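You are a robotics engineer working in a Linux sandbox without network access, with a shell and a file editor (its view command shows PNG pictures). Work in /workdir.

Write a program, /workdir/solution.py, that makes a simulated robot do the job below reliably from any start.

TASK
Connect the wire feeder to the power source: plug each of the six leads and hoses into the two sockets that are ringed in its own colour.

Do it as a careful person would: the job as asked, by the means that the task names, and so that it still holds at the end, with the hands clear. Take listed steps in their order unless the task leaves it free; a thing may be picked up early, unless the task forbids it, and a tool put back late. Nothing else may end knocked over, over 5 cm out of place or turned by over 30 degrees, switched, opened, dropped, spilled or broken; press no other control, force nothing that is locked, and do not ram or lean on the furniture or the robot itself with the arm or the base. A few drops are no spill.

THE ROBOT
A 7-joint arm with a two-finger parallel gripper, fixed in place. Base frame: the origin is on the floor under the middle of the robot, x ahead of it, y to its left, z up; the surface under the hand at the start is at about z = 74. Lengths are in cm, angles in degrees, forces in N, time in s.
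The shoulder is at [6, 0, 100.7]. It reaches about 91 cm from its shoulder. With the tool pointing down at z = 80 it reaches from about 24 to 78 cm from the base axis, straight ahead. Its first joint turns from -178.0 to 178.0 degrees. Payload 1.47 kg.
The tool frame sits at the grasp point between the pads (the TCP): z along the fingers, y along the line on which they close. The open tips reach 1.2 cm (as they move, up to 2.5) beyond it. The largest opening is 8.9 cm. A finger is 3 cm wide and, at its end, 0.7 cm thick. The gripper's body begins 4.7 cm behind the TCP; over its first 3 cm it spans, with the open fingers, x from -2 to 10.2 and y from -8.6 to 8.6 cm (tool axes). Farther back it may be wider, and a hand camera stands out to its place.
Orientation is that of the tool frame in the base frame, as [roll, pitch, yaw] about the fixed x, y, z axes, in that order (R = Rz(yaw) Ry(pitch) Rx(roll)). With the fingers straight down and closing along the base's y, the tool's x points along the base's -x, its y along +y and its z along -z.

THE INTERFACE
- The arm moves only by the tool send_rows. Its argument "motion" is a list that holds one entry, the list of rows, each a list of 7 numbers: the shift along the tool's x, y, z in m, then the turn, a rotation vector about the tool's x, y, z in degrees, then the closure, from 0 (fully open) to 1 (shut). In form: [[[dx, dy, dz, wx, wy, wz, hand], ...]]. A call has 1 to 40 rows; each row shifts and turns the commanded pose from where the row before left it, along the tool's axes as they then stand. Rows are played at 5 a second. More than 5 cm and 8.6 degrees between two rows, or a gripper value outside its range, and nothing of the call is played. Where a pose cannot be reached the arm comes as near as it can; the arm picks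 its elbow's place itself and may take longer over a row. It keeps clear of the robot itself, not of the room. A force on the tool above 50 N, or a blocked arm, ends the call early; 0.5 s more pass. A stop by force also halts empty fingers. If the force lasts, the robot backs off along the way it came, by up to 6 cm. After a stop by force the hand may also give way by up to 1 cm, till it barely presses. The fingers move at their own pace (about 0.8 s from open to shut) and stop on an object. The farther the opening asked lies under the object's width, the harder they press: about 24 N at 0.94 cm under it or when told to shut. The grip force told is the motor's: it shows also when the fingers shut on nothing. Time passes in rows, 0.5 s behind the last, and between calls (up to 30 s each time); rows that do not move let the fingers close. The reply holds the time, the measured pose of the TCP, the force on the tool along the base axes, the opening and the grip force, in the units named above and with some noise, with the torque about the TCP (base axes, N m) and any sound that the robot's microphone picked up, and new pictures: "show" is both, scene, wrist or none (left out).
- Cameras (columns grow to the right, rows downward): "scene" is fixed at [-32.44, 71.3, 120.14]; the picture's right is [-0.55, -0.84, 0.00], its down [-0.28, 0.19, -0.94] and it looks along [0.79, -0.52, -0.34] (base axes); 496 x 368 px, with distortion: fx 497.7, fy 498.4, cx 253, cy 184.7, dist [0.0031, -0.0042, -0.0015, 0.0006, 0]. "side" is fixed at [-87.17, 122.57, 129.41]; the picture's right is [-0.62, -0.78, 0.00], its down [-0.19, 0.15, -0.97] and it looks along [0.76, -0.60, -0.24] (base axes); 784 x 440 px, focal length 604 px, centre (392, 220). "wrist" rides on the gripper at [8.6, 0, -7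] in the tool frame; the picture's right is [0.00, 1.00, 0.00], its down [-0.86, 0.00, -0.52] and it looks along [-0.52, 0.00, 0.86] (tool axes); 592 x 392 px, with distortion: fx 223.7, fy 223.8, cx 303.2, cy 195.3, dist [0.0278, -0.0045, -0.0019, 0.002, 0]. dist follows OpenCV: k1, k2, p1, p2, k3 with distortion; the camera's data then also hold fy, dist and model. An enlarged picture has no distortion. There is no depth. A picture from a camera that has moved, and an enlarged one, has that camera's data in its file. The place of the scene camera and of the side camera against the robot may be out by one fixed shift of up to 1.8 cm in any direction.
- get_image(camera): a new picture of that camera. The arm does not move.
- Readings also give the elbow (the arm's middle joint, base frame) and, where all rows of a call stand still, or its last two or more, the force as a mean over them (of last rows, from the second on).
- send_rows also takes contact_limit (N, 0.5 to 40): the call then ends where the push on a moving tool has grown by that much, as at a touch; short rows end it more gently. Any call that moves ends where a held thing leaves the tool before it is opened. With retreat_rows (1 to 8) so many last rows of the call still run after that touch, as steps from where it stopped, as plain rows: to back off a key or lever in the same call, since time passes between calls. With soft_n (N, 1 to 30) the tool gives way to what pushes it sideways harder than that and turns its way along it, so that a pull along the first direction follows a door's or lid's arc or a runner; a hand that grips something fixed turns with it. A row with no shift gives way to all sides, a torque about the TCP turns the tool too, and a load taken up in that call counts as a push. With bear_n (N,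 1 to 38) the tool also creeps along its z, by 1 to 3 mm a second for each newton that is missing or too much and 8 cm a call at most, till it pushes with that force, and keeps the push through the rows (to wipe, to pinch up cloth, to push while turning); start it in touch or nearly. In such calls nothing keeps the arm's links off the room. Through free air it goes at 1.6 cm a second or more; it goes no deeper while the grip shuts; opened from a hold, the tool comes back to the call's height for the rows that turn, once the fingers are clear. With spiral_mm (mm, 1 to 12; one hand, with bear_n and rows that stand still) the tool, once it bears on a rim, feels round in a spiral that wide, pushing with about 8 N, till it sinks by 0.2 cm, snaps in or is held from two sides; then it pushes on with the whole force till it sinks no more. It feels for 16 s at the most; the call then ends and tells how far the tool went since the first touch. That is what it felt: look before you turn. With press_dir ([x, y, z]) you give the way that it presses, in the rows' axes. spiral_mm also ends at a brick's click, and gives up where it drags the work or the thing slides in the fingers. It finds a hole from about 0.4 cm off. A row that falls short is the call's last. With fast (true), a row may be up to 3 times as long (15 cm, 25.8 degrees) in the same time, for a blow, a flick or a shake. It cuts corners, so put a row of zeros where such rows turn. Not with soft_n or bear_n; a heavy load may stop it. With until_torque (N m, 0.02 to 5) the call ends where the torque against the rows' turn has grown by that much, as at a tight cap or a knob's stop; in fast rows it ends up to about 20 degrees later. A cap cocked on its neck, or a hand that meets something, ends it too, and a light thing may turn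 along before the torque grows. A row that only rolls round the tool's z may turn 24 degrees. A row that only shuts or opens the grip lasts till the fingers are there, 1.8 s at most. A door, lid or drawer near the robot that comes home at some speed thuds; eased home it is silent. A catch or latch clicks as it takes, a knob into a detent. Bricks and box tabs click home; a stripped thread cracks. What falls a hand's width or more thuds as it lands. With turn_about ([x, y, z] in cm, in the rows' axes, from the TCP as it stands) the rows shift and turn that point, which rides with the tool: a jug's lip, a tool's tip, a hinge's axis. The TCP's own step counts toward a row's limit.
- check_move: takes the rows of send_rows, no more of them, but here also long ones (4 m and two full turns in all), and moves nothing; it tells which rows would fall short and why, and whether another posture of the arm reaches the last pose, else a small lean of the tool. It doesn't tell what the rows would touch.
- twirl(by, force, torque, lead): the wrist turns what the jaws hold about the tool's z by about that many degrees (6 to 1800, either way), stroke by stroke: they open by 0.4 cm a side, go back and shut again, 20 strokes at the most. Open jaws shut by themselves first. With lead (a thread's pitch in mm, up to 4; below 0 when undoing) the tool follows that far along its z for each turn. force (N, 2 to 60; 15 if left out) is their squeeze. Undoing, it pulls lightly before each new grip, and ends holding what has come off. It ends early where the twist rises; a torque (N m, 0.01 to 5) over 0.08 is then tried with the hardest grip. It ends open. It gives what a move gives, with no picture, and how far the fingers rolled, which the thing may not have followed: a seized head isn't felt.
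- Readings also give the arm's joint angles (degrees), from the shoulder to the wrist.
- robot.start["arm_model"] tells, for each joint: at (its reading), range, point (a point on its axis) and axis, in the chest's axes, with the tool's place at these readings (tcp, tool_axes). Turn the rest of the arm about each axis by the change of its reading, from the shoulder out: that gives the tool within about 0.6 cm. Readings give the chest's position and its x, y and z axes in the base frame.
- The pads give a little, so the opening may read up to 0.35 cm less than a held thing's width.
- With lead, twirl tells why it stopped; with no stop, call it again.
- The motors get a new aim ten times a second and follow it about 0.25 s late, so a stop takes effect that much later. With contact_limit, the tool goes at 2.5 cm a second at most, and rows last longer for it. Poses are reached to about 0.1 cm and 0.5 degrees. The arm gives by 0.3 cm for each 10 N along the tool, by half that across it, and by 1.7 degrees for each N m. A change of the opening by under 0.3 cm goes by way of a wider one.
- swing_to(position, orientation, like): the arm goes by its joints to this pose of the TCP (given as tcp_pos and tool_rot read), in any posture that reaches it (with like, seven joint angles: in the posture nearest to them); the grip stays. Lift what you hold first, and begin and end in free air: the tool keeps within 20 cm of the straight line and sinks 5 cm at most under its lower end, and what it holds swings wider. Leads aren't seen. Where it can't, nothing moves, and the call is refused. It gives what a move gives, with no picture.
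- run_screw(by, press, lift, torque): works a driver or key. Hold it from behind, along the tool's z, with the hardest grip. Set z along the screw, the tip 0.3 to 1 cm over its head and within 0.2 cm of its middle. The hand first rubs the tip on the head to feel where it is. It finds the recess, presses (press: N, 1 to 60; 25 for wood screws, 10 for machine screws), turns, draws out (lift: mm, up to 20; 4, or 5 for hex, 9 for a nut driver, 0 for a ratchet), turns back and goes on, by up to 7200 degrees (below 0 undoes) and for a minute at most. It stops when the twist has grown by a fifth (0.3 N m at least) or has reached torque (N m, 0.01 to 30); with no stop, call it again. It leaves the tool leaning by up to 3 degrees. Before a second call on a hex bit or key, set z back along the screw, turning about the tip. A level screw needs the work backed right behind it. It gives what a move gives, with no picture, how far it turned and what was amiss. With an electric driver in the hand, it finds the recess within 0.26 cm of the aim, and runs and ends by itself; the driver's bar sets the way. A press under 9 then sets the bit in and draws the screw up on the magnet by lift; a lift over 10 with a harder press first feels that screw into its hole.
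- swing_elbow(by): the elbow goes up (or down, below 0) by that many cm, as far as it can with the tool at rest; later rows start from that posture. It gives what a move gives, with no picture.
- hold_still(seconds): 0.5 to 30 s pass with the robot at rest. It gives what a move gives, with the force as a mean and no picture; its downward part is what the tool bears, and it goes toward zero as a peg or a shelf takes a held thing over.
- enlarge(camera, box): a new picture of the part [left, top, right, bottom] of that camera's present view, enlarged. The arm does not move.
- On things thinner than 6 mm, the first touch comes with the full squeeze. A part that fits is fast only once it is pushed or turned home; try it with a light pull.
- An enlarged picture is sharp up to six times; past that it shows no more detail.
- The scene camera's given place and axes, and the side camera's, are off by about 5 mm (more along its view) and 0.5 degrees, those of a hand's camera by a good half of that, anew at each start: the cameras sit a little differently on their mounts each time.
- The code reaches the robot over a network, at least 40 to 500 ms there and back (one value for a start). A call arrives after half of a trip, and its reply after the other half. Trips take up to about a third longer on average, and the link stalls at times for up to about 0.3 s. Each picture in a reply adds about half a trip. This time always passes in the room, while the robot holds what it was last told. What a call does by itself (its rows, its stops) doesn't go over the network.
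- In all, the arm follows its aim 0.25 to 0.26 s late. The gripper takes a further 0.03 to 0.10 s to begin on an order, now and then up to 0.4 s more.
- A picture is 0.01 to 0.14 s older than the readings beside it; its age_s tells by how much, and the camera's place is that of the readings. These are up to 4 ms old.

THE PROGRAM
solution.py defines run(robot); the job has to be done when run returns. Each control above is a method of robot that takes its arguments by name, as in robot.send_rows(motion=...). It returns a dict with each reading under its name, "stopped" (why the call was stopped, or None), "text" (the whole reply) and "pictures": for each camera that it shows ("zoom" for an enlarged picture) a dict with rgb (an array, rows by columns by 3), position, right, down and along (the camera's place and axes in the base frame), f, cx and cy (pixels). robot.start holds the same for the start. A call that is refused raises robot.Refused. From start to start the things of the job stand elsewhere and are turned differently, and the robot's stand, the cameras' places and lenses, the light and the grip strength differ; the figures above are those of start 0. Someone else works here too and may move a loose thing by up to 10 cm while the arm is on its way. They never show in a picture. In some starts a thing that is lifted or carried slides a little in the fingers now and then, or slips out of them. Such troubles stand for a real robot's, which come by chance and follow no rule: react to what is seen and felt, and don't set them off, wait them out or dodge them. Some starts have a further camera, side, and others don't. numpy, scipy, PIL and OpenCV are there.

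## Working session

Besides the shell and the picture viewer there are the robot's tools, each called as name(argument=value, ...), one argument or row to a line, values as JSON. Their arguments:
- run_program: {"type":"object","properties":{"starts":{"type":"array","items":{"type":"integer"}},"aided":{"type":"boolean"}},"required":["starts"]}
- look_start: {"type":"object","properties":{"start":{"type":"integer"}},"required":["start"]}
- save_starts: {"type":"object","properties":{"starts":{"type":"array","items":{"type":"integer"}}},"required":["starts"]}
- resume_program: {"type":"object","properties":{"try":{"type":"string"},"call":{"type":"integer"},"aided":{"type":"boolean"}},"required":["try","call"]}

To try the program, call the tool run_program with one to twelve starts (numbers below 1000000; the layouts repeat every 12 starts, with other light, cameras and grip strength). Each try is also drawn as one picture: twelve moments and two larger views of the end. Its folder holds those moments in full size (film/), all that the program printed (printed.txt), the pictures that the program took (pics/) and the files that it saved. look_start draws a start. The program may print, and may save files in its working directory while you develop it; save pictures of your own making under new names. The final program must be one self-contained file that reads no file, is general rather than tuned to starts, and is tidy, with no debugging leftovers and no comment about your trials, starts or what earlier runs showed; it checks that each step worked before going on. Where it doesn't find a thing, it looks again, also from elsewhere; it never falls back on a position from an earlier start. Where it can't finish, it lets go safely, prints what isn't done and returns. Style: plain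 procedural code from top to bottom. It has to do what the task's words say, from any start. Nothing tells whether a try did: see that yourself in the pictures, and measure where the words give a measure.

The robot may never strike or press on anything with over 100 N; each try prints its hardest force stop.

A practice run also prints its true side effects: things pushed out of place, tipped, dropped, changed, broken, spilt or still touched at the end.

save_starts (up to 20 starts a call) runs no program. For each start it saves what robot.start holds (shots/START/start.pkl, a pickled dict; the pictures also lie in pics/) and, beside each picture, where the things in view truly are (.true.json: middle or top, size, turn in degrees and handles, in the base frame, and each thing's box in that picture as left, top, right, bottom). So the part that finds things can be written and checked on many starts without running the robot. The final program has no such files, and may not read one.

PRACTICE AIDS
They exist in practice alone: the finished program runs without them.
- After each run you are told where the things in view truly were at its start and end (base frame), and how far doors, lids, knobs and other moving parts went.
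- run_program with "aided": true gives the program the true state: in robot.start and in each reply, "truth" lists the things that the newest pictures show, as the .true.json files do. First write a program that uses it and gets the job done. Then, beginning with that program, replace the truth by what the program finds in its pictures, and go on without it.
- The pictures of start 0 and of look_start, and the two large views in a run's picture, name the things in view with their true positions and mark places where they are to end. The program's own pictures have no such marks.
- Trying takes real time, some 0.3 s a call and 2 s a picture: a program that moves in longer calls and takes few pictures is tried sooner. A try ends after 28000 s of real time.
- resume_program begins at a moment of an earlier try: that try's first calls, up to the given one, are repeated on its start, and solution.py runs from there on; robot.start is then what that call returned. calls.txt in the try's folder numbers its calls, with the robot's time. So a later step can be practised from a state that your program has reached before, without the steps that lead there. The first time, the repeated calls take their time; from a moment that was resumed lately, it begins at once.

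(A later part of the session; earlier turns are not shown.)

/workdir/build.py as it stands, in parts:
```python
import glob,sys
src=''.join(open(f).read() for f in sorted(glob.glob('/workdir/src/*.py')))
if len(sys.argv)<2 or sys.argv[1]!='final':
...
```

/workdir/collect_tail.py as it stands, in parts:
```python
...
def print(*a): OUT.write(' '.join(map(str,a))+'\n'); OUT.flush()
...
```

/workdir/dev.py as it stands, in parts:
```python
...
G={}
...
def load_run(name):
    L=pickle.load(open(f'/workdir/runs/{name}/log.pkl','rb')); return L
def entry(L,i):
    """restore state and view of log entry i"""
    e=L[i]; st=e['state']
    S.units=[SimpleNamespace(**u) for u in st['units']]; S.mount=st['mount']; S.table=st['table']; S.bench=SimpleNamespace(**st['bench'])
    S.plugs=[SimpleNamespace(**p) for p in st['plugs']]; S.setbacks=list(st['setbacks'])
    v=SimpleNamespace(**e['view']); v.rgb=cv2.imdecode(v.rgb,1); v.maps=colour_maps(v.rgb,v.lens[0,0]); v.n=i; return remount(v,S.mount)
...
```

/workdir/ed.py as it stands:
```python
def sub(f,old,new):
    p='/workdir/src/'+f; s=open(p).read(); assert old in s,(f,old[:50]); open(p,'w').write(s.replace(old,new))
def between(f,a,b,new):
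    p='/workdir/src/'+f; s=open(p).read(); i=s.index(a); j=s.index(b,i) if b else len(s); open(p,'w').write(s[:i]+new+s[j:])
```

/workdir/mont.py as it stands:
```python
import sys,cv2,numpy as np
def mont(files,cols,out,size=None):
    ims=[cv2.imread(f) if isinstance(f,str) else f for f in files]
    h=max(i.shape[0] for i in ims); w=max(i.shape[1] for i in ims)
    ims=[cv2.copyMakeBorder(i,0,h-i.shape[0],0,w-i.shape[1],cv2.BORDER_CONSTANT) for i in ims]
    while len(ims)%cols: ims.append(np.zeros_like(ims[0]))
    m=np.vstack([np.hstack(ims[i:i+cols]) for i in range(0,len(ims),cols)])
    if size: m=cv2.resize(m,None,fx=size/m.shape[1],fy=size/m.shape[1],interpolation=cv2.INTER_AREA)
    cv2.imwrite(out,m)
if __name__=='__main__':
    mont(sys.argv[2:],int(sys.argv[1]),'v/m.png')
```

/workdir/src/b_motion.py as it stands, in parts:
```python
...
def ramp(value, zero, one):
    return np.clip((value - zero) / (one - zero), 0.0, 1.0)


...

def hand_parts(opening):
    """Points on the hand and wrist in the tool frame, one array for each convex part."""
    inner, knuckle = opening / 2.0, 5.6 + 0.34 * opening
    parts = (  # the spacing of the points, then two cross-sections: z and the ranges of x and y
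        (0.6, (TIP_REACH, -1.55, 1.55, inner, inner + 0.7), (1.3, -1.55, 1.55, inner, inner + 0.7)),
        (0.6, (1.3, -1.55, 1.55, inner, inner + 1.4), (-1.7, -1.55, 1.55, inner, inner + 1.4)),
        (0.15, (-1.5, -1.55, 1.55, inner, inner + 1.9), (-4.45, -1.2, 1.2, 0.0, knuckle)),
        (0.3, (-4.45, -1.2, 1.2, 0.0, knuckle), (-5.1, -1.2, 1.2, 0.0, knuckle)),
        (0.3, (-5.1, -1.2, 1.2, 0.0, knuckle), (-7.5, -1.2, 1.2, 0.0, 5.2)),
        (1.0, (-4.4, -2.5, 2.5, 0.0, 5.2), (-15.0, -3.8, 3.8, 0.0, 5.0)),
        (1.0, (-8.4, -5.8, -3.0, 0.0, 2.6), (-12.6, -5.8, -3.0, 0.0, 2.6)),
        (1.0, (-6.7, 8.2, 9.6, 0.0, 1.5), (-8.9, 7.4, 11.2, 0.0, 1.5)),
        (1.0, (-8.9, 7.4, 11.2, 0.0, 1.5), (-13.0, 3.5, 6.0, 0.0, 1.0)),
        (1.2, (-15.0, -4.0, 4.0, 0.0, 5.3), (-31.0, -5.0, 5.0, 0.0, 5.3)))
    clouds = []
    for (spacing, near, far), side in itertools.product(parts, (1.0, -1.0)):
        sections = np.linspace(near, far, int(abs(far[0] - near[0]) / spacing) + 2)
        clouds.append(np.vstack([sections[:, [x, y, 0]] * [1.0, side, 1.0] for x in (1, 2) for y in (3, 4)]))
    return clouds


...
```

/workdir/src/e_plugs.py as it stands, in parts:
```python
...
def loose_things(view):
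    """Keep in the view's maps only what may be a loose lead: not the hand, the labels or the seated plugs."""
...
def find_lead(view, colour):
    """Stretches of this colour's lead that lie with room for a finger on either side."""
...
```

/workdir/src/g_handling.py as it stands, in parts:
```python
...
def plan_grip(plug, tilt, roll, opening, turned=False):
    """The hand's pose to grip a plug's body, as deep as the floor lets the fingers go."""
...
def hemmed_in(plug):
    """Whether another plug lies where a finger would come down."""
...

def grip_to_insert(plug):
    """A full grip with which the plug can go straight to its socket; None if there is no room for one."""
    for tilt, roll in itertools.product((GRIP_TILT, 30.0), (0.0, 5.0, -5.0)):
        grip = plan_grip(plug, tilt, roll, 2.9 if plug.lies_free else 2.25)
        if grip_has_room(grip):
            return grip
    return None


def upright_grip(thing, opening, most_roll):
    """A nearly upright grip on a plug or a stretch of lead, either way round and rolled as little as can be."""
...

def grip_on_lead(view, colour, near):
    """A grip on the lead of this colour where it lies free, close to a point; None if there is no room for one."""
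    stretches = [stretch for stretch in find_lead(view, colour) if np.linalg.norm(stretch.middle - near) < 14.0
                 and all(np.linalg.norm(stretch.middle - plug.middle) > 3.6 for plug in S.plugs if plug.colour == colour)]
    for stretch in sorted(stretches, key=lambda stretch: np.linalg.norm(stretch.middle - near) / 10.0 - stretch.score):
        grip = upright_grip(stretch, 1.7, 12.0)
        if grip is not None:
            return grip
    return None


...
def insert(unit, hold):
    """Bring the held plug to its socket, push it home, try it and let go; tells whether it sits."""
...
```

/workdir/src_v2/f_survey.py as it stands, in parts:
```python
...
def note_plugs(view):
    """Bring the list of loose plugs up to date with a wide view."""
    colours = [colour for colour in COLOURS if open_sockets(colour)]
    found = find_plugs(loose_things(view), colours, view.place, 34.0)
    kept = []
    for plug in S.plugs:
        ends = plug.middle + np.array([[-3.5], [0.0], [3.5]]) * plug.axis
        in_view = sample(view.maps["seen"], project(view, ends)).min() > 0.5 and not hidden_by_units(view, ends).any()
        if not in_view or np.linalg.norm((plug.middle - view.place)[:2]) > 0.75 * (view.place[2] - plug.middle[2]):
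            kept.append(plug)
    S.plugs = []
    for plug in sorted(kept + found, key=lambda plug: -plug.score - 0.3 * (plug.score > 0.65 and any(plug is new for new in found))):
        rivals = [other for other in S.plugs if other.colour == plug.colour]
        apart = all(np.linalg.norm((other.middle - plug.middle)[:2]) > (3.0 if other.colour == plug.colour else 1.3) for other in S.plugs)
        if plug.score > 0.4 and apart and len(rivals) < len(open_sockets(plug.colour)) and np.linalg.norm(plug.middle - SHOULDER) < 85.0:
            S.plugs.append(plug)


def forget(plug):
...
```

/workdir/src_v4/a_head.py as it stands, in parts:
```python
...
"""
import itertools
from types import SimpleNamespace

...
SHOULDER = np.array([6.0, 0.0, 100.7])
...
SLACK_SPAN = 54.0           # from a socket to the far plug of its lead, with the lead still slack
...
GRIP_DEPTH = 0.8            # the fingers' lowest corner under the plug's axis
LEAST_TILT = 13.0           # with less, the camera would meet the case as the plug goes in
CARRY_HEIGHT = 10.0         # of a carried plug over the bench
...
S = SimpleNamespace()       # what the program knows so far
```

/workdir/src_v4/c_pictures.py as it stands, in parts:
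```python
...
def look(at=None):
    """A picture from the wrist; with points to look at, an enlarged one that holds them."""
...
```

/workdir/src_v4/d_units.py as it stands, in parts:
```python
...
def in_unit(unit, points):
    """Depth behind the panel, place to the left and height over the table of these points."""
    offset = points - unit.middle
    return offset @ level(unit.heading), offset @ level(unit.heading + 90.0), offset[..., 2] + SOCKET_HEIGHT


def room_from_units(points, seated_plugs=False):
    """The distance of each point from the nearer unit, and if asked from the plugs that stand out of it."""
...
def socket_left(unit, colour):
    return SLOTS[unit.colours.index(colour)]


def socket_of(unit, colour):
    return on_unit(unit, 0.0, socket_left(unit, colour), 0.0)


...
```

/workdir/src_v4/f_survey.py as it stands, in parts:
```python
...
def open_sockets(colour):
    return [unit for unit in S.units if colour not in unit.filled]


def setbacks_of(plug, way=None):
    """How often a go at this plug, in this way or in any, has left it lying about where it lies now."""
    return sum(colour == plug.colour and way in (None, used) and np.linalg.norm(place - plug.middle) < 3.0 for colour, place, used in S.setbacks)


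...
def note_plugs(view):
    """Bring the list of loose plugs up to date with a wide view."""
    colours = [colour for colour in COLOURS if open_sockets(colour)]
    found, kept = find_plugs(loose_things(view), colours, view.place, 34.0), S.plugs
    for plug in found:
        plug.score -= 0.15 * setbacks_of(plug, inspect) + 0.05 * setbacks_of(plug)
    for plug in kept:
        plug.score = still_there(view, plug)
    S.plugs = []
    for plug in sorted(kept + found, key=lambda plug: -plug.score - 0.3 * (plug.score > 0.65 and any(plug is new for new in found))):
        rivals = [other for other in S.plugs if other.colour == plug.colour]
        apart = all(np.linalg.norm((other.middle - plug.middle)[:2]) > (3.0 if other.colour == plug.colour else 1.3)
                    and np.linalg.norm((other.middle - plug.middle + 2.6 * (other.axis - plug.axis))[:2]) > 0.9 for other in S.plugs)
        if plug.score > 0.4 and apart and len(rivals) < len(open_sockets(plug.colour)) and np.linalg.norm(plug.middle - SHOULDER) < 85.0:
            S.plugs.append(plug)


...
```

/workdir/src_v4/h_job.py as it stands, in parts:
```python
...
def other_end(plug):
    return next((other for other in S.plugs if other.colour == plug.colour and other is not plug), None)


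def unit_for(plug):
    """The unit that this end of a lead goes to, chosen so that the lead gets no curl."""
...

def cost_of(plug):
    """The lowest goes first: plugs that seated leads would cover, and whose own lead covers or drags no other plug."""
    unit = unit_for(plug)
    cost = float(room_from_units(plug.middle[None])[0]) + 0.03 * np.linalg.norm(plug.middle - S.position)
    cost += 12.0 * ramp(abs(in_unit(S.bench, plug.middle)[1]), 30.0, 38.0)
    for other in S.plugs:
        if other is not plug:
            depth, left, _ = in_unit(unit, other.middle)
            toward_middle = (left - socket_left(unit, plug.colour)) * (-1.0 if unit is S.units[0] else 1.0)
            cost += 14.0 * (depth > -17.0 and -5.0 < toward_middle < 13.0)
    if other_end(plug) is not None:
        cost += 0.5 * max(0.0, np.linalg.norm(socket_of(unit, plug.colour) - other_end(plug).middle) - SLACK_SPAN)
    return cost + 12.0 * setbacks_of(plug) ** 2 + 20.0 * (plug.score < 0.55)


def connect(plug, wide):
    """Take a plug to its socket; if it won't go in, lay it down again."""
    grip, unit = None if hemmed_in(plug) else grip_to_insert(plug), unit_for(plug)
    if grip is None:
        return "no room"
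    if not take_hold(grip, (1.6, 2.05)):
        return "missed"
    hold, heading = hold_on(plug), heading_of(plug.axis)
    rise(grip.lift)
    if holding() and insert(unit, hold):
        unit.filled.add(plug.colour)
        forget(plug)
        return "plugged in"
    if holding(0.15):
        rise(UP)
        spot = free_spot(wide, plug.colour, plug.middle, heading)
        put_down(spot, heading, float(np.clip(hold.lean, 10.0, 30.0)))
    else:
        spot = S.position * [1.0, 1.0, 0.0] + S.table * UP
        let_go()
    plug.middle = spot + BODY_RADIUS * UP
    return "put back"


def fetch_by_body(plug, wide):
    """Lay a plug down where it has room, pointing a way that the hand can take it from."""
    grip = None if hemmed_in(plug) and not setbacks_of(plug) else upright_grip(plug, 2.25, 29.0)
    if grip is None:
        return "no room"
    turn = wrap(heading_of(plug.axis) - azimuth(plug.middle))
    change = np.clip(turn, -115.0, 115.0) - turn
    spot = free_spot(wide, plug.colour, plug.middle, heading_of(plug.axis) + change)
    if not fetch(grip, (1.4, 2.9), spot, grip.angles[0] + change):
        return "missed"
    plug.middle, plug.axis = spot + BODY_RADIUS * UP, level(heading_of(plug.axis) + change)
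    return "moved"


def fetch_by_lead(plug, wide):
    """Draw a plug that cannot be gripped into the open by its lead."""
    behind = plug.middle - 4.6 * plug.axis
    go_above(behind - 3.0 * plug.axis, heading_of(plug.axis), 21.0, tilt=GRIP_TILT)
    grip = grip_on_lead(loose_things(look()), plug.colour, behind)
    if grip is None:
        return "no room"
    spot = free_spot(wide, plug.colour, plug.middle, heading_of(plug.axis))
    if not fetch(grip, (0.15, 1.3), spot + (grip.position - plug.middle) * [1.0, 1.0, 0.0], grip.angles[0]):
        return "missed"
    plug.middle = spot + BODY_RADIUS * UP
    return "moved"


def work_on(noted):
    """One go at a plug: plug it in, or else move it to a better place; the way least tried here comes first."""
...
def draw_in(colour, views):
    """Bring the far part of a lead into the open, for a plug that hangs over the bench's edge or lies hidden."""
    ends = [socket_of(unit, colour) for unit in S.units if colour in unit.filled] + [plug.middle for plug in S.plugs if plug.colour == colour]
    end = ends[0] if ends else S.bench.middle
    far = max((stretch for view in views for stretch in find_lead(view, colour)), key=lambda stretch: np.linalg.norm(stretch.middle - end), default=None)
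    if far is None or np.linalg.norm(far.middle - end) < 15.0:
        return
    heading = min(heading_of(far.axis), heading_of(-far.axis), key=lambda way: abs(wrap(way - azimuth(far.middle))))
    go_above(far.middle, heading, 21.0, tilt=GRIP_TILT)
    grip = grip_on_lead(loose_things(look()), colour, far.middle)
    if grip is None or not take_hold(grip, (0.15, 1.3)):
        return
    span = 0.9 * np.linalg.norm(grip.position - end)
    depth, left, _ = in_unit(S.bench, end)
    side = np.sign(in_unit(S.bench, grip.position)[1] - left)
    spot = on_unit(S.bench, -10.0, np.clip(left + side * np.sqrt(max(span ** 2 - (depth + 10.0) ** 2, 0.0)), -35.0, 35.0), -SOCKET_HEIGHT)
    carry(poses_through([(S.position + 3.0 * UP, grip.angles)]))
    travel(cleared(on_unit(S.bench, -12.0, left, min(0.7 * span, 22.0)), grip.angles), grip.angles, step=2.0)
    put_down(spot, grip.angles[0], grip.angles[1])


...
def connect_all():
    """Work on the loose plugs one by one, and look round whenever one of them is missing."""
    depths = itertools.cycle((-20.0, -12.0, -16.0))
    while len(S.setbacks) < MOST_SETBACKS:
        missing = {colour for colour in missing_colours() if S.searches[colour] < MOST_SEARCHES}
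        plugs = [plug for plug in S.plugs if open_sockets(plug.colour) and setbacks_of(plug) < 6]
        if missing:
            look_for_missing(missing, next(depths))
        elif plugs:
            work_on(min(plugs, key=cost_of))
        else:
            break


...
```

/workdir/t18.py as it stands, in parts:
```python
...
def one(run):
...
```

```bash
cd /workdir && cat > /tmp/e2.py <<'EOF'
import sys; sys.path.insert(0,'/workdir')
from ed import *
sub('b_motion.py','''        clouds.append(np.vstack([sections[:, [x, y, 0]] * [1.0, side, 1.0] for x in (1, 2) for y in (3, 4)]))
''','''        z, x0, x1, y0, y1 = sections.T
        clouds.append(np.vstack([np.c_[x, side * y, z] for x, y in ((x0, y0), (x0, y1), ((x0 + x1) / 2.0, y1), (x1, y1), (x1, y0))]))
''')
sub('b_motion.py','''        sections = np.linspace(near, far, int(abs(far[0] - near[0]) / spacing) + 2)
        z, x0, x1, y0, y1 = sections.T
''','''        z, x0, x1, y0, y1 = np.linspace(near, far, int(abs(far[0] - near[0]) / spacing) + 2).T
''')
sub('b_motion.py','def hand_parts(opening):','@functools.lru_cache(maxsize=16)\ndef hand_parts(opening):')
sub('a_head.py','import itertools\n','import functools\nimport itertools\n')
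sub('f_survey.py','''        apart = all(np.linalg.norm((other.middle - plug.middle)[:2]) > (3.0 if other.colour == plug.colour else 1.3)
                    and np.linalg.norm((other.middle - plug.middle + 2.6 * (other.axis - plug.axis))[:2]) > 0.9 for other in S.plugs)
        if plug.score > 0.4 and apart and len(rivals) < len(open_sockets(plug.colour)) and np.linalg.norm(plug.middle - SHOULDER) < 85.0:
''','''        apart = all(np.linalg.norm((other.middle - plug.middle)[:2]) > (3.0 if other.colour == plug.colour else 1.3) for other in S.plugs)
        if plug.colour == "black":      # a shadow or a boot beside another plug's pin looks much like a black plug
            apart &= all(np.linalg.norm((other.middle - plug.middle + 2.6 * (other.axis - plug.axis))[:2]) > 0.9 for other in S.plugs)
        if plug.score > 0.4 and apart and len(rivals) < len(open_sockets(plug.colour)) and np.linalg.norm(plug.middle - SHOULDER) < 95.0:
''')
sub('g_handling.py','''def grip_to_insert(plug):''','''def grip_to_insert(plug, opening):''')
sub('g_handling.py','plan_grip(plug, tilt, roll, 2.9 if plug.lies_free else 2.25)','plan_grip(plug, tilt, roll, opening)')
sub('g_handling.py','''def grip_on_lead(view, colour, near):
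    """A grip on the lead of this colour where it lies free, close to a point; None if there is no room for one."""
    stretches = [stretch for stretch in find_lead(view, colour) if np.linalg.norm(stretch.middle - near) < 14.0
''','''def grip_on_lead(view, colour, near, within):
    """A grip on the lead of this colour where it lies free, close to a point; None if there is no room for one."""
    stretches = [stretch for stretch in find_lead(view, colour) if np.linalg.norm(stretch.middle - near) < within
''')
sub('g_handling.py','upright_grip(stretch, 1.7, 12.0)','upright_grip(stretch, 1.7, 15.0)')
sub('h_job.py','''    grip, unit = None if hemmed_in(plug) else grip_to_insert(plug), unit_for(plug)
''','''    grip, unit = None if hemmed_in(plug) else grip_to_insert(plug, WIDE_GRIP if plug.lies_free else NARROW_GRIP), unit_for(plug)
''')
sub('h_job.py','upright_grip(plug, 2.25, 29.0)','upright_grip(plug, NARROW_GRIP, 32.0)')
sub('h_job.py','grip_on_lead(loose_things(look()), plug.colour, behind)','grip_on_lead(loose_things(look()), plug.colour, behind, 14.0 + 5.0 * max(0, setbacks_of(plug) - 1))')
sub('h_job.py','grip_on_lead(loose_things(look()), colour, far.middle)','grip_on_lead(loose_things(look()), colour, far.middle, 14.0)')
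sub('a_head.py','''LEAST_TILT =''','''WIDE_GRIP, NARROW_GRIP = 2.9, 2.25      # the openings for a plug that lies free and for one among other things
LEAST_TILT =''')
between('h_job.py','def cost_of(plug):','def connect(plug, wide):','''def cost_of(plug, cramped):
    """The lowest goes first: cramped plugs, those that seated leads would cover, and those whose lead covers or drags no other."""
    unit = unit_for(plug)
    cost = float(room_from_units(plug.middle[None])[0]) + 0.03 * np.linalg.norm(plug.middle - S.position)
    cost += 12.0 * setbacks_of(plug) ** 2 + 20.0 * (plug.score < 0.55)
    if any(other is plug for other in cramped):
        return cost - 20.0
    cost += 12.0 * ramp(abs(in_unit(S.bench, plug.middle)[1]), 30.0, 38.0)
    for other in S.plugs:
        if other is not plug:
            depth, left, _ = in_unit(unit, other.middle)
            toward_middle = (left - socket_left(unit, plug.colour)) * (-1.0 if unit is S.units[0] else 1.0)
            cost += 14.0 * (depth > -17.0 and -5.0 < toward_middle < 13.0)
            cost += 150.0 * (depth > -9.0 and abs(toward_middle) < 9.0 and any(other is stuck for stuck in cramped))
    if other_end(plug) is not None:
        cost += 0.5 * max(0.0, np.linalg.norm(socket_of(unit, plug.colour) - other_end(plug).middle) - SLACK_SPAN)
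    return cost


''')
sub('h_job.py','''            work_on(min(plugs, key=cost_of))
''','''            cramped = [plug for plug in plugs if room_from_units(plug.middle[None])[0] < 9.0 and grip_to_insert(plug, WIDE_GRIP) is None]
            work_on(min(plugs, key=lambda plug: cost_of(plug, cramped)))
''')
EOF
python3 /tmp/e2.py && python3 build.py && cat t18.py; grep -n "grip_to_insert\|lies_free" src/*.py | cut -c1-160
```

```text
from dev import *
from multiprocessing import Pool
def one(run):
    L=load_run(run); out={}; low=[]; fp=[]
    close=[n for n,l in tagged(run,'refine_plug')]
    wide=[n for n,l in tagged(run,'plugs ') if n>7]
    for i in sorted(set(wide))[:24]:
        v=loose_things(entry(L,i)); found=find_plugs(v,list(COLOURS),v.place,34.)
        T=[(t['name'].split()[0],np.array(t['centre'])) for t in L[i]['truth'] if t['name'].endswith('plug')]
        for c,p in T:
            if abs(p[2]-78.75)<.5: continue
            ends=p+3.5*np.array([level(h) for h in (0,90,180,270)]+[[0,0,0]])
            if sample(v.maps['seen'],project(v,ends)).min()<.5 or hidden_by_units(v,ends).any() or np.linalg.norm((p-v.place)[:2])>.8*(v.place[2]-p[2]): continue
            s=max([f.score for f in found if f.colour==c and np.linalg.norm(f.middle-p)<1.5],default=0); out.setdefault(c,[]).append(s)
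            if s<.5: low.append((i,c[:3],round(s,2)))
        for f in found:
            if f.colour=='purple':
                if f.score>.4: out.setdefault('purple',[]).append(f.score)
            elif f.score>.45 and not any(c==f.colour and np.linalg.norm(f.middle-p)<2 for c,p in T): fp.append((i,f.colour[:3],round(f.score,2)))
    return run+' '+' '.join('%s %.2f'%(c[:3],np.median(out.get(c,[0]))) for c in COLOURS)+'\n   low '+str(low).replace(' ','').replace("'",'')+'\n   false '+str(fp).replace(' ','').replace("'",'')
if __name__=='__main__':
    cv2.setNumThreads(1)
    with Pool(4) as P:
        for r in P.map(one,sys.argv[1:]): print(r)
src/f_survey.py:195:def lies_free(view, plug):
src/f_survey.py:223:    plug.score, plug.lies_free = max(seen.score, 0.5), lies_free(close, plug)
src/g_handling.py:37:def grip_to_insert(plug, opening):
src/h_job.py:40:    grip, unit = None if hemmed_in(plug) else grip_to_insert(plug, WIDE_GRIP if plug.lies_free else NARROW_GRIP), unit_for(plug)
src/h_job.py:177:            cramped = [plug for plug in plugs if room_from_units(plug.middle[None])[0] < 9.0 and grip_to_insert(plug, WIDE_GRIP) is None]
```

```bash
cd /workdir
cat > /tmp/t.py <<'EOF'
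import sys; sys.path.insert(0,'/workdir')
from dev import *
L=load_run('019_start28')
v=entry(L,21)
t=time.time()
for p in S.plugs: p.lies_free=False
plugs=S.plugs
G['S'].position=L[21]['state']['position']
cr=[p for p in plugs if room_from_units(p.middle[None])[0]<9 and grip_to_insert(p,2.9) is None]
for p in plugs: 
    g=upright_grip(p,2.25,32.) if any(p is c for c in cr) else None
    print(p.colour,p.middle.round(1),round(cost_of(p,cr),1),any(p is c for c in cr),g and (np.round(g.angles),round(g.depth,2)))
print(time.time()-t)
EOF
python3 /tmp/t.py
```

```text
black [59.  -1.5 74.9] 34.1 False None
purple [67.5 15.7 74.9] -15.9 True (array([-48.,   0.,  26.]), np.float64(0.06))
purple [20.4 61.8 74.9] -1.8 True (array([315.,  30.,   6.]), np.float64(0.64))
yellow [70.3  7.3 74.9] 184.6 False None
green [ 4.6 53.1 74.9] 199.8 False None
black [11.1 44.4 74.9] 212.9 False None
blue [66.5  2.1 74.9] 190.9 False None
red [ 8.1 56.4 74.9] 31.0 False None
blue [22.4 48.6 74.9] 19.8 False None
0.09422016143798828
```

run_program(
  starts=[36,49,38,51,40,41,54,43,44,57,46,47],
  aided=true,
)

```text
start 36: the program ran to its end; ended at 702 s after 284 calls; force stops 0; side effects: none; picture: runs/020_start36/film.png
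truly, at the start (base frame, cm): black weld lead middle [37.1, 7.2, 74.5]; black plug middle [30.6, 39.7, 75.0], turned 16.0 degrees; black plug middle [38.5, -25.9, 74.9], turned -3.0 degrees; green gas hose middle [33.6, 17.1, 74.4]; green plug middle [33.3, 50.3, 74.9], turned 0.0 degrees; green plug middle [35.6, -15.8, 74.9], turned 14.0 degrees; blue water hose middle [45.8, -4.5, 74.5]; blue plug middle [40.2, 27.8, 74.9], turned -1.0 degrees; blue plug middle [52.7, -36.7, 74.9], turned 9.0 degrees; red water hose middle [44.1, 17.7, 74.5]; red plug middle [45.4, 50.9, 74.9], turned -1.0 degrees; red plug middle [44.2, -15.3, 74.9], turned 9.0 degrees; yellow motor lead middle [47.5, 7.3, 74.4]; yellow plug middle [46.6, 40.2, 74.9], turned 1.0 degrees; yellow plug middle [48.0, -25.6, 74.9], turned 5.0 degrees; purple sensor lead middle [50.7, 19.9, 74.4]
truly, at the end (base frame, cm): black weld lead middle [41.5, 20.5, 76.4]; black plug middle [55.5, 42.9, 78.8], turned -90.0 degrees; black plug middle [53.7, -1.9, 78.7], turned 92.0 degrees; green gas hose middle [39.0, 20.3, 76.3]; green plug middle [55.3, 37.9, 78.7], turned -91.0 degrees; green plug middle [53.4, 3.0, 78.8], turned 93.0 degrees; blue water hose middle [44.0, 6.9, 76.2]; blue plug middle [55.3, 32.8, 78.8], turned -90.0 degrees; blue plug middle [54.4, -16.9, 78.8], turned 92.0 degrees; red water hose middle [41.1, 14.1, 75.8]; red plug middle [55.3, 27.9, 78.7], turned -91.0 degrees; red plug middle [53.9, -6.9, 78.8], turned 92.0 degrees; yellow motor lead middle [44.0, 2.8, 75.8]; yellow plug middle [55.1, 22.9, 78.8], turned -91.0 degrees; yellow plug middle [54.5, -21.9, 78.7], turned 92.0 degrees; purple sensor lead middle [42.7, 7.3, 76.1]
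real 801 s, clock 702, setbacks ['pur:fetch_by_body', 'bla:fetch_by_lead']

start 49: the program ran to its end; ended at 1213 s after 499 calls; force stops 0; side effects: none; picture: runs/020_start49/film.png
truly, at the start (base frame, cm): black weld lead middle [41.2, 20.7, 74.8]; black plug middle [22.5, 48.2, 75.0], turned 35.0 degrees; black plug middle [62.9, -4.3, 74.9], turned 48.0 degrees; green gas hose middle [25.7, 45.9, 77.5]; green plug middle [2.8, 48.5, 74.9], turned 54.0 degrees; green plug middle [29.7, 68.8, 83.7], turned -166.0 degrees; blue water hose middle [42.1, 23.4, 74.4]; blue plug middle [17.6, 45.8, 74.9], turned 48.0 degrees; blue plug middle [66.5, 0.8, 74.9], turned 47.0 degrees; red water hose middle [35.6, 35.9, 74.4]; red plug middle [12.1, 59.4, 74.9], turned 48.0 degrees; red plug middle [58.8, 12.1, 74.9], turned 45.0 degrees; yellow motor lead middle [49.0, 29.7, 74.4]; yellow plug middle [23.9, 51.3, 74.9], turned 49.0 degrees; yellow plug middle [74.1, 8.2, 74.9], turned 49.0 degrees; purple sensor lead middle [38.9, 43.3, 74.4]
truly, at the end (base frame, cm): black weld lead middle [35.2, 36.7, 76.2]; black plug middle [16.5, 61.3, 74.9], turned -139.0 degrees; black plug middle [57.1, 32.8, 78.7], turned -127.0 degrees; green gas hose middle [30.2, 41.3, 76.2]; green plug middle [29.5, 59.4, 78.8], turned -43.0 degrees; green plug middle [53.2, 36.0, 78.8], turned 138.0 degrees; blue water hose middle [42.6, 30.6, 76.5]; blue plug middle [33.1, 55.8, 78.8], turned -43.0 degrees; blue plug middle [68.1, 22.8, 78.8], turned 137.0 degrees; red water hose middle [38.0, 30.2, 75.7]; red plug middle [36.6, 52.4, 78.7], turned -45.0 degrees; red plug middle [60.8, 29.4, 78.7], turned 138.0 degrees; yellow motor lead middle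 [48.2, 27.0, 76.0]; yellow plug middle [40.0, 48.6, 78.8], turned -42.0 degrees; yellow plug middle [71.8, 19.3, 78.8], turned 136.0 degrees; purple sensor lead middle [42.8, 30.0, 75.8]
Not done: the black lead is not fully plugged into the left unit.
real 1320 s, clock 1213, setbacks ['gre:fetch_by_body', 'pur:fetch_by_body', 'gre:fetch_by_lead', 'bla:fetch_by_lead', 'blu:fetch_by_lead', 'bla:inspect', 'gre:insert']

start 38: the program ran to its end; ended at 692 s after 295 calls; force stops 0; side effects: none; picture: runs/020_start38/film.png
truly, at the start (base frame, cm): black weld lead middle [43.5, -24.2, 74.4]; black plug middle [43.4, 9.1, 74.9], turned 0.0 degrees; black plug middle [43.8, -57.5, 74.9], turned 0.0 degrees; green gas hose middle [47.1, -8.1, 74.4]; green plug middle [46.6, 25.1, 74.9], turned 1.0 degrees; green plug middle [47.5, -41.3, 74.9], turned 1.0 degrees; blue water hose middle [50.9, -21.0, 74.4]; blue plug middle [52.3, 12.2, 74.9], turned -3.0 degrees; blue plug middle [49.4, -54.1, 74.9], turned -3.0 degrees; red water hose middle [54.5, -6.5, 74.4]; red plug middle [56.0, 26.7, 74.9], turned -3.0 degrees; red plug middle [53.0, -39.7, 74.9], turned -3.0 degrees; yellow motor lead middle [58.1, -23.7, 74.4]; yellow plug middle [59.2, 9.4, 74.9], turned -2.0 degrees; yellow plug middle [56.9, -56.8, 74.9], turned -2.0 degrees; purple sensor lead middle [62.5, -15.7, 74.4]
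truly, at the end (base frame, cm): black weld lead middle [53.9, -4.1, 76.7]; black plug middle [68.5, 17.2, 78.7], turned -91.0 degrees; black plug middle [67.0, -26.9, 78.8], turned 80.0 degrees; green gas hose middle [52.3, -4.2, 76.4]; green plug middle [68.4, 12.2, 78.7], turned -90.0 degrees; green plug middle [67.7, -22.0, 78.8], turned 81.0 degrees; blue water hose middle [54.3, -16.7, 76.5]; blue plug middle [68.4, 7.2, 78.7], turned -89.0 degrees; blue plug middle [64.5, -41.6, 78.8], turned 80.0 degrees; red water hose middle [52.1, -11.9, 75.9]; red plug middle [68.4, 2.2, 78.8], turned -90.0 degrees; red plug middle [66.1, -31.8, 78.8], turned 81.0 degrees; yellow motor lead middle [52.9, -24.0, 75.7]; yellow plug middle [68.3, -2.8, 78.7], turned -90.0 degrees; yellow plug middle [63.6, -46.6, 78.8], turned 81.0 degrees; purple sensor lead middle [54.3, -24.8, 75.9]
real 777 s, clock 692, setbacks ['pur:fetch_by_body', 'pur:fetch_by_body', 'pur:fetch_by_lead']

start 51: the program ran to its end; ended at 761 s after 311 calls; force stops 0; side effects: none; picture: runs/020_start51/film.png
truly, at the start (base frame, cm): black weld lead middle [38.2, 6.9, 74.4]; black plug middle [38.8, 40.2, 74.9], turned -1.0 degrees; black plug middle [37.8, -26.4, 74.9], turned -1.0 degrees; green gas hose middle [43.1, 13.3, 74.4]; green plug middle [44.2, 46.5, 74.9], turned -2.0 degrees; green plug middle [41.9, -19.8, 74.9], turned -2.0 degrees; blue water hose middle [46.5, -4.0, 74.4]; blue plug middle [47.1, 29.2, 74.9], turned -1.0 degrees; blue plug middle [46.0, -37.2, 74.9], turned -1.0 degrees; red water hose middle [61.9, 22.6, 74.4]; red plug middle [65.8, 55.5, 74.9], turned -14.0 degrees; red plug middle [59.0, -10.5, 74.9], turned -6.0 degrees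; yellow motor lead middle [52.6, 9.1, 74.4]; yellow plug middle [53.0, 42.2, 74.9], turned -1.0 degrees; yellow plug middle [52.2, -24.0, 74.9], turned -1.0 degrees; purple sensor lead middle [57.4, 10.0, 74.4]
truly, at the end (base frame, cm): black weld lead middle [47.5, 14.3, 76.8]; black plug middle [59.5, 37.6, 78.8], turned -90.0 degrees; black plug middle [62.0, -7.1, 78.8], turned 95.0 degrees; green gas hose middle [45.4, 15.8, 76.1]; green plug middle [59.4, 32.6, 78.8], turned -91.0 degrees; green plug middle [61.4, -2.2, 78.8], turned 95.0 degrees; blue water hose middle [50.6, 1.9, 76.0]; blue plug middle [59.3, 27.6, 78.8], turned -89.0 degrees; blue plug middle [63.3, -22.1, 78.8], turned 95.0 degrees; red water hose middle [47.3, 2.6, 75.9]; red plug middle [59.2, 22.6, 78.8], turned -89.0 degrees; red plug middle [62.3, -12.2, 78.8], turned 96.0 degrees; yellow motor lead middle [52.9, -1.2, 75.7]; yellow plug middle [59.1, 17.6, 78.8], turned -90.0 degrees; yellow plug middle [63.6, -27.0, 78.8], turned 92.0 degrees; purple sensor lead middle [51.9, 2.6, 76.2]
real 830 s, clock 761, setbacks ['red:fetch_by_body', 'pur:fetch_by_body', 'red:fetch_by_body', 'pur:fetch_by_lead']

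start 40: the program ran to its end; ended at 639 s after 291 calls; force stops 0; side effects: none; picture: runs/020_start40/film.png
truly, at the start (base frame, cm): black weld lead middle [34.9, 21.5, 74.4]; black plug middle [10.9, 44.6, 74.9], turned 46.0 degrees; black plug middle [59.1, -1.5, 74.9], turned 47.0 degrees; green gas hose middle [28.8, 30.5, 74.4]; green plug middle [4.7, 53.3, 74.9], turned 45.0 degrees; green plug middle [55.7, 11.7, 74.9], turned 67.0 degrees; blue water hose middle [45.4, 26.2, 74.7]; blue plug middle [31.1, 55.8, 74.9], turned 23.0 degrees; blue plug middle [66.6, 2.0, 74.9], turned 58.0 degrees; red water hose middle [30.8, 32.6, 74.4]; red plug middle [8.0, 56.4, 74.9], turned 43.0 degrees; red plug middle [57.7, 14.1, 74.9], turned 65.0 degrees; yellow motor lead middle [46.6, 30.5, 74.4]; yellow plug middle [22.9, 53.5, 74.9], turned 46.0 degrees; yellow plug middle [70.4, 7.4, 74.9], turned 46.0 degrees; purple sensor lead middle [43.9, 38.8, 74.4]
truly, at the end (base frame, cm): black weld lead middle [30.4, 37.3, 76.6]; black plug middle [24.4, 62.2, 78.7], turned -41.0 degrees; black plug middle [56.0, 31.9, 78.8], turned 131.0 degrees; green gas hose middle [29.3, 35.9, 76.3]; green plug middle [28.1, 58.9, 78.7], turned -41.0 degrees; green plug middle [52.7, 35.6, 78.8], turned 131.0 degrees; blue water hose middle [39.7, 30.2, 76.6]; blue plug middle [31.9, 55.6, 78.7], turned -40.0 degrees; blue plug middle [65.7, 20.6, 78.8], turned 130.0 degrees; red water hose middle [36.1, 29.5, 75.8]; red plug middle [35.6, 52.3, 78.8], turned -41.0 degrees; red plug middle [59.2, 28.1, 78.7], turned 131.0 degrees; yellow motor lead middle [45.1, 25.0, 75.8]; yellow plug middle [39.3, 49.0, 78.7], turned -41.0 degrees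; yellow plug middle [69.0, 16.7, 78.7], turned 131.0 degrees; purple sensor lead middle [40.6, 29.6, 76.5]
real 725 s, clock 639, setbacks ['blu:fetch_by_body', 'pur:fetch_by_body', 'pur:fetch_by_body', 'bla:inspect']

start 41: the program ran to its end; ended at 856 s after 314 calls; force stops 0; side effects: none; picture: runs/020_start41/film.png
truly, at the start (base frame, cm): black weld lead middle [36.6, -1.4, 74.4]; black plug middle [36.6, 31.9, 74.9], turned 0.0 degrees; black plug middle [36.8, -34.7, 74.9], turned 0.0 degrees; green gas hose middle [41.8, 10.8, 74.4]; green plug middle [40.6, 44.0, 74.9], turned 2.0 degrees; green plug middle [43.0, -22.3, 74.9], turned 2.0 degrees; blue water hose middle [58.2, -10.7, 74.5]; blue plug middle [59.1, 22.3, 74.9], turned -8.0 degrees; blue plug middle [58.5, -43.8, 74.9], turned -1.0 degrees; red water hose middle [48.4, 7.4, 74.4]; red plug middle [48.6, 40.6, 74.9], turned 0.0 degrees; red plug middle [48.2, -25.7, 74.9], turned 0.0 degrees; yellow motor lead middle [51.5, -1.1, 74.4]; yellow plug middle [51.8, 32.0, 74.9], turned -1.0 degrees; yellow plug middle [51.1, -34.2, 74.9], turned -1.0 degrees; purple sensor lead middle [59.8, 7.4, 74.4]
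truly, at the end (base frame, cm): black weld lead middle [47.6, 12.7, 76.5]; black plug middle [64.3, 33.5, 78.8], turned -88.0 degrees; black plug middle [58.6, -9.3, 78.8], turned 88.0 degrees; green gas hose middle [45.7, 13.3, 76.1]; green plug middle [64.3, 28.5, 78.7], turned -88.0 degrees; green plug middle [58.6, -4.3, 78.8], turned 89.0 degrees; blue water hose middle [49.9, 0.2, 76.1]; blue plug middle [64.4, 23.5, 78.8], turned -88.0 degrees; blue plug middle [58.1, -24.3, 78.8], turned 88.0 degrees; red water hose middle [46.3, 4.7, 75.7]; red plug middle [64.5, 18.5, 78.7], turned -90.0 degrees; red plug middle [58.3, -14.3, 78.8], turned 88.0 degrees; yellow motor lead middle [49.4, -5.4, 75.9]; yellow plug middle [64.5, 13.5, 78.8], turned -89.0 degrees; yellow plug middle [57.9, -29.3, 78.7], turned 90.0 degrees; purple sensor lead middle [53.2, 1.1, 75.7]
real 906 s, clock 856, setbacks ['bla:inspect', 'pur:fetch_by_body', 'pur:fetch_by_body', 'red:fetch_by_lead', 'blu:fetch_by_body']

start 54: the program ran to its end; ended at 661 s after 271 calls; force stops 0; side effects: none; picture: runs/020_start54/film.png
truly, at the start (base frame, cm): black weld lead middle [40.1, -19.1, 74.4]; black plug middle [37.7, 14.1, 74.9], turned 4.0 degrees; black plug middle [42.5, -52.3, 74.9], turned 4.0 degrees; green gas hose middle [45.5, -3.9, 74.7]; green plug middle [42.6, 28.2, 74.9], turned 0.0 degrees; green plug middle [62.6, -28.8, 74.9], turned 62.0 degrees; blue water hose middle [46.0, -27.3, 74.4]; blue plug middle [44.7, 5.8, 74.9], turned 6.0 degrees; blue plug middle [46.5, -60.6, 74.9], turned 1.0 degrees; red water hose middle [50.1, -8.9, 74.4]; red plug middle [49.9, 24.3, 74.9], turned 0.0 degrees; red plug middle [50.3, -42.1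, 74.9], turned 0.0 degrees; yellow motor lead middle [57.3, -23.4, 74.5]; yellow plug middle [47.4, 6.4, 74.9], turned 41.0 degrees; yellow plug middle [57.4, -56.2, 74.9], turned -2.0 degrees; purple sensor lead middle [58.2, -11.4, 74.4]
truly, at the end (base frame, cm): black weld lead middle [50.1, -4.7, 76.4]; black plug middle [63.0, 16.8, 78.8], turned -86.0 degrees; black plug middle [65.2, -27.1, 78.8], turned 77.0 degrees; green gas hose middle [49.5, -2.8, 76.3]; green plug middle [63.3, 11.8, 78.7], turned -85.0 degrees; green plug middle [66.2, -22.2, 78.8], turned 77.0 degrees; blue water hose middle [50.5, -16.7, 76.2]; blue plug middle [63.6, 6.8, 78.8], turned -86.0 degrees; blue plug middle [61.8, -41.7, 78.7], turned 77.0 degrees; red water hose middle [48.4, -13.6, 75.7]; red plug middle [63.9, 1.8, 78.7], turned -87.0 degrees; red plug middle [64.0, -32.0, 78.7], turned 77.0 degrees; yellow motor lead middle [54.8, -24.5, 75.8]; yellow plug middle [64.1, -3.2, 78.8], turned -86.0 degrees; yellow plug middle [60.7, -46.6, 78.7], turned 78.0 degrees; purple sensor lead middle [53.9, -18.5, 75.5]
real 734 s, clock 660, setbacks ['pur:fetch_by_body', 'yel:fetch_by_body']

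start 43: the program ran to its end; ended at 687 s after 260 calls; force stops 0; side effects: none; picture: runs/020_start43/film.png
truly, at the start (base frame, cm): black weld lead middle [37.6, -16.3, 74.4]; black plug middle [36.6, 17.0, 74.9], turned 2.0 degrees; black plug middle [38.7, -49.6, 74.9], turned 2.0 degrees; green gas hose middle [44.8, 3.4, 74.4]; green plug middle [47.0, 36.5, 74.9], turned -5.0 degrees; green plug middle [41.9, -29.5, 74.9], turned -1.0 degrees; blue water hose middle [43.1, -4.2, 74.5]; blue plug middle [42.6, 28.3, 74.9], turned -8.0 degrees; blue plug middle [44.5, -36.7, 74.9], turned -12.0 degrees; red water hose middle [51.6, -4.1, 74.4]; red plug middle [53.0, 29.1, 74.9], turned -3.0 degrees; red plug middle [50.1, -37.3, 74.9], turned -3.0 degrees; yellow motor lead middle [55.4, -23.9, 74.4]; yellow plug middle [60.8, 8.7, 74.9], turned -9.0 degrees; yellow plug middle [50.1, -56.6, 74.9], turned -9.0 degrees; purple sensor lead middle [61.3, -2.9, 74.4]
truly, at the end (base frame, cm): black weld lead middle [53.2, 1.7, 76.6]; black plug middle [67.9, 22.5, 78.8], turned -91.0 degrees; black plug middle [66.8, -19.3, 78.8], turned 91.0 degrees; green gas hose middle [51.3, 1.8, 75.9]; green plug middle [67.7, 17.5, 78.7], turned -91.0 degrees; green plug middle [66.6, -14.4, 78.8], turned 91.0 degrees; blue water hose middle [54.8, -11.0, 76.7]; blue plug middle [67.6, 12.5, 78.8], turned -91.0 degrees; blue plug middle [67.0, -34.3, 78.8], turned 90.0 degrees; red water hose middle [51.5, -7.8, 75.8]; red plug middle [67.5, 7.5, 78.8], turned -91.0 degrees; red plug middle [66.8, -24.3, 78.7], turned 91.0 degrees; yellow motor lead middle [54.1, -19.3, 75.8]; yellow plug middle [67.3, 2.5, 78.7], turned -91.0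 degrees; yellow plug middle [67.0, -39.4, 78.8], turned 91.0 degrees; purple sensor lead middle [52.2, -11.8, 75.7]
real 696 s, clock 687, setbacks ['pur:fetch_by_body']

start 44: the program ran to its end; ended at 607 s after 247 calls; force stops 0; side effects: none; picture: runs/020_start44/film.png
truly, at the start (base frame, cm): black weld lead middle [45.5, -17.4, 74.4]; black plug middle [43.5, 15.8, 74.9], turned 4.0 degrees; black plug middle [47.6, -50.7, 74.9], turned 4.0 degrees; green gas hose middle [49.7, 0.9, 74.4]; green plug middle [50.8, 34.0, 74.9], turned -2.0 degrees; green plug middle [48.6, -32.3, 74.9], turned -2.0 degrees; blue water hose middle [58.2, -14.6, 74.5]; blue plug middle [52.0, 18.0, 74.9], turned 7.0 degrees; blue plug middle [64.4, -47.2, 74.9], turned 11.0 degrees; red water hose middle [55.7, 2.5, 74.5]; red plug middle [55.0, 35.7, 74.9], turned -1.0 degrees; red plug middle [54.7, -30.5, 74.9], turned -4.0 degrees; yellow motor lead middle [58.7, -11.8, 74.4]; yellow plug middle [59.9, 21.2, 74.9], turned -4.0 degrees; yellow plug middle [57.3, -44.8, 74.9], turned -3.0 degrees; purple sensor lead middle [62.5, 4.2, 74.4]
truly, at the end (base frame, cm): black weld lead middle [55.0, 5.6, 76.6]; black plug middle [68.5, 26.8, 78.7], turned -86.0 degrees; black plug middle [70.3, -15.5, 78.7], turned 82.0 degrees; green gas hose middle [53.9, 5.9, 76.0]; green plug middle [68.8, 21.8, 78.7], turned -86.0 degrees; green plug middle [71.0, -10.6, 78.8], turned 82.0 degrees; blue water hose middle [56.0, -6.7, 76.0]; blue plug middle [69.1, 16.8, 78.7], turned -86.0 degrees; blue plug middle [68.1, -30.3, 78.8], turned 81.0 degrees; red water hose middle [54.8, -0.6, 75.9]; red plug middle [69.5, 11.9, 78.8], turned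 -86.0 degrees; red plug middle [69.5, -20.4, 78.8], turned 81.0 degrees; yellow motor lead middle [56.0, -12.2, 75.9]; yellow plug middle [69.7, 6.9, 78.8], turned -87.0 degrees; yellow plug middle [67.2, -35.3, 78.7], turned 83.0 degrees; purple sensor lead middle [55.4, -8.8, 76.3]
real 735 s, clock 607, setbacks ['pur:fetch_by_body']

start 57: the program ran to its end; ended at 813 s after 308 calls; force stops 0; side effects: none; picture: runs/020_start57/film.png
truly, at the start (base frame, cm): black weld lead middle [39.4, -18.1, 74.4]; black plug middle [39.5, 15.2, 74.9], turned 0.0 degrees; black plug middle [39.4, -51.4, 74.9], turned 0.0 degrees; green gas hose middle [43.3, -5.3, 74.4]; green plug middle [44.4, 27.9, 74.9], turned -4.0 degrees; green plug middle [42.5, -38.5, 74.9], turned -2.0 degrees; blue water hose middle [50.8, -24.4, 74.5]; blue plug middle [60.5, -28.9, 74.9], turned 172.0 degrees; blue plug middle [46.5, -50.9, 74.9], turned 1.0 degrees; red water hose middle [57.9, -2.3, 74.7]; red plug middle [51.4, 30.0, 74.9], turned 4.0 degrees; red plug middle [60.6, -34.5, 74.9], turned -13.0 degrees; yellow motor lead middle [49.3, -19.8, 74.6]; yellow plug middle [44.3, -25.1, 75.2], turned -161.0 degrees; yellow plug middle [52.1, -45.4, 74.9], turned -2.0 degrees; purple sensor lead middle [57.0, -6.5, 74.4]
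truly, at the end (base frame, cm): black weld lead middle [48.9, -1.3, 76.4]; black plug middle [59.5, 21.7, 78.8], turned -77.0 degrees; black plug middle [66.3, -20.7, 78.8], turned 91.0 degrees; green gas hose middle [47.6, -1.6, 75.9]; green plug middle [60.5, 16.9, 78.8], turned -77.0 degrees; green plug middle [66.1, -15.8, 78.8], turned 92.0 degrees; blue water hose middle [52.3, -13.4, 76.1]; blue plug middle [61.7, 12.0, 78.8], turned -76.0 degrees; blue plug middle [66.7, -35.7, 78.8], turned 91.0 degrees; red water hose middle [50.5, -6.6, 76.0]; red plug middle [62.8, 7.2, 78.8], turned -79.0 degrees; red plug middle [66.4, -25.7, 78.8], turned 92.0 degrees; yellow motor lead middle [52.6, -18.8, 76.1]; yellow plug middle [63.8, 2.2, 78.7], turned -77.0 degrees; yellow plug middle [66.7, -40.7, 78.8], turned -89.0 degrees; purple sensor lead middle [51.8, -14.6, 75.6]
real 865 s, clock 813, setbacks ['pur:fetch_by_body', 'pur:fetch_by_lead', 'bla:inspect']

start 46: the program ran to its end; ended at 665 s after 275 calls; force stops 0; side effects: none; picture: runs/020_start46/film.png
truly, at the start (base frame, cm): black weld lead middle [44.5, -12.8, 74.4]; black plug middle [43.5, 20.5, 74.9], turned 2.0 degrees; black plug middle [46.0, -46.1, 74.9], turned 5.0 degrees; green gas hose middle [47.2, -4.2, 74.4]; green plug middle [47.6, 29.0, 74.9], turned -1.0 degrees; green plug middle [47.2, -37.4, 74.9], turned 2.0 degrees; blue water hose middle [51.0, -16.6, 74.4]; blue plug middle [51.7, 16.6, 74.9], turned -1.0 degrees; blue plug middle [50.3, -49.8, 74.9], turned -1.0 degrees; red water hose middle [57.8, 4.3, 74.4]; red plug middle [62.0, 37.2, 74.9], turned -7.0 degrees; red plug middle [53.6, -28.7, 74.9], turned -7.0 degrees;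 yellow motor lead middle [67.5, -13.9, 74.4]; yellow plug middle [69.1, 19.1, 74.9], turned -3.0 degrees; yellow plug middle [65.9, -47.0, 74.9], turned -3.0 degrees; purple sensor lead middle [60.9, -16.2, 74.4]
truly, at the end (base frame, cm): black weld lead middle [56.5, -1.3, 76.5]; black plug middle [71.9, 20.6, 78.7], turned -88.0 degrees; black plug middle [67.7, -23.9, 78.7], turned 90.0 degrees; green gas hose middle [54.3, -0.9, 76.1]; green plug middle [72.0, 15.6, 78.7], turned -88.0 degrees; green plug middle [67.5, -18.9, 78.8], turned 90.0 degrees; blue water hose middle [58.3, -13.6, 76.5]; blue plug middle [72.1, 10.6, 78.7], turned -87.0 degrees; blue plug middle [67.7, -38.8, 78.8], turned 89.0 degrees; red water hose middle [54.8, -10.1, 75.7]; red plug middle [72.2, 5.6, 78.8], turned -89.0 degrees; red plug middle [67.6, -28.9, 78.7], turned 90.0 degrees; yellow motor lead middle [56.9, -21.3, 76.2]; yellow plug middle [72.3, 0.6, 78.8], turned -88.0 degrees; yellow plug middle [67.7, -43.9, 78.8], turned 91.0 degrees; purple sensor lead middle [56.4, -19.3, 76.1]
real 752 s, clock 665, setbacks ['yel:fetch_by_body', 'yel:fetch_by_body', 'red:inspect']

start 47: the program ran to its end; ended at 654 s after 270 calls; force stops 0; side effects: none; picture: runs/020_start47/film.png
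truly, at the start (base frame, cm): black weld lead middle [37.0, 22.9, 74.4]; black plug middle [13.3, 46.4, 74.9], turned 47.0 degrees; black plug middle [60.3, -0.9, 74.9], turned 44.0 degrees; green gas hose middle [25.7, 38.0, 74.4]; green plug middle [1.2, 60.4, 74.9], turned 47.0 degrees; green plug middle [49.7, 15.0, 74.9], turned 47.0 degrees; blue water hose middle [42.3, 26.5, 74.8]; blue plug middle [13.8, 43.0, 75.0], turned 156.0 degrees; blue plug middle [66.7, 4.4, 74.9], turned 143.0 degrees; red water hose middle [34.2, 34.0, 74.5]; red plug middle [12.7, 58.5, 74.9], turned 29.0 degrees; red plug middle [57.7, 11.1, 74.9], turned 40.0 degrees; yellow motor lead middle [42.7, 38.1, 74.4]; yellow plug middle [19.9, 62.1, 74.9], turned 44.0 degrees; yellow plug middle [65.5, 14.1, 74.9], turned 44.0 degrees; purple sensor lead middle [37.3, 50.8, 74.4]
truly, at the end (base frame, cm): black weld lead middle [31.7, 45.7, 76.9]; black plug middle [24.2, 68.9, 78.7], turned -48.0 degrees; black plug middle [58.3, 42.2, 78.8], turned 135.0 degrees; green gas hose middle [30.2, 44.2, 76.3]; green plug middle [27.4, 65.2, 78.8], turned -48.0 degrees; green plug middle [54.7, 45.6, 78.8], turned 135.0 degrees; blue water hose middle [42.9, 38.1, 76.6]; blue plug middle [30.8, 61.4, 78.8], turned -97.0 degrees; blue plug middle [68.8, 31.5, 78.8], turned -146.0 degrees; red water hose middle [35.8, 41.4, 76.2]; red plug middle [34.1, 57.7, 78.8], turned -49.0 degrees; red plug middle [61.7, 38.6, 78.7], turned 134.0 degrees; yellow motor lead middle [45.7, 31.6, 75.7]; yellow plug middle [37.3, 53.9, 78.7], turned -48.0 degrees; yellow plug middle [72.3, 27.9, 78.7], turned 135.0 degrees; purple sensor lead middle [40.4, 34.5, 75.5]
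real 780 s, clock 654, setbacks ['pur:fetch_by_body', 'bla:inspect']
```

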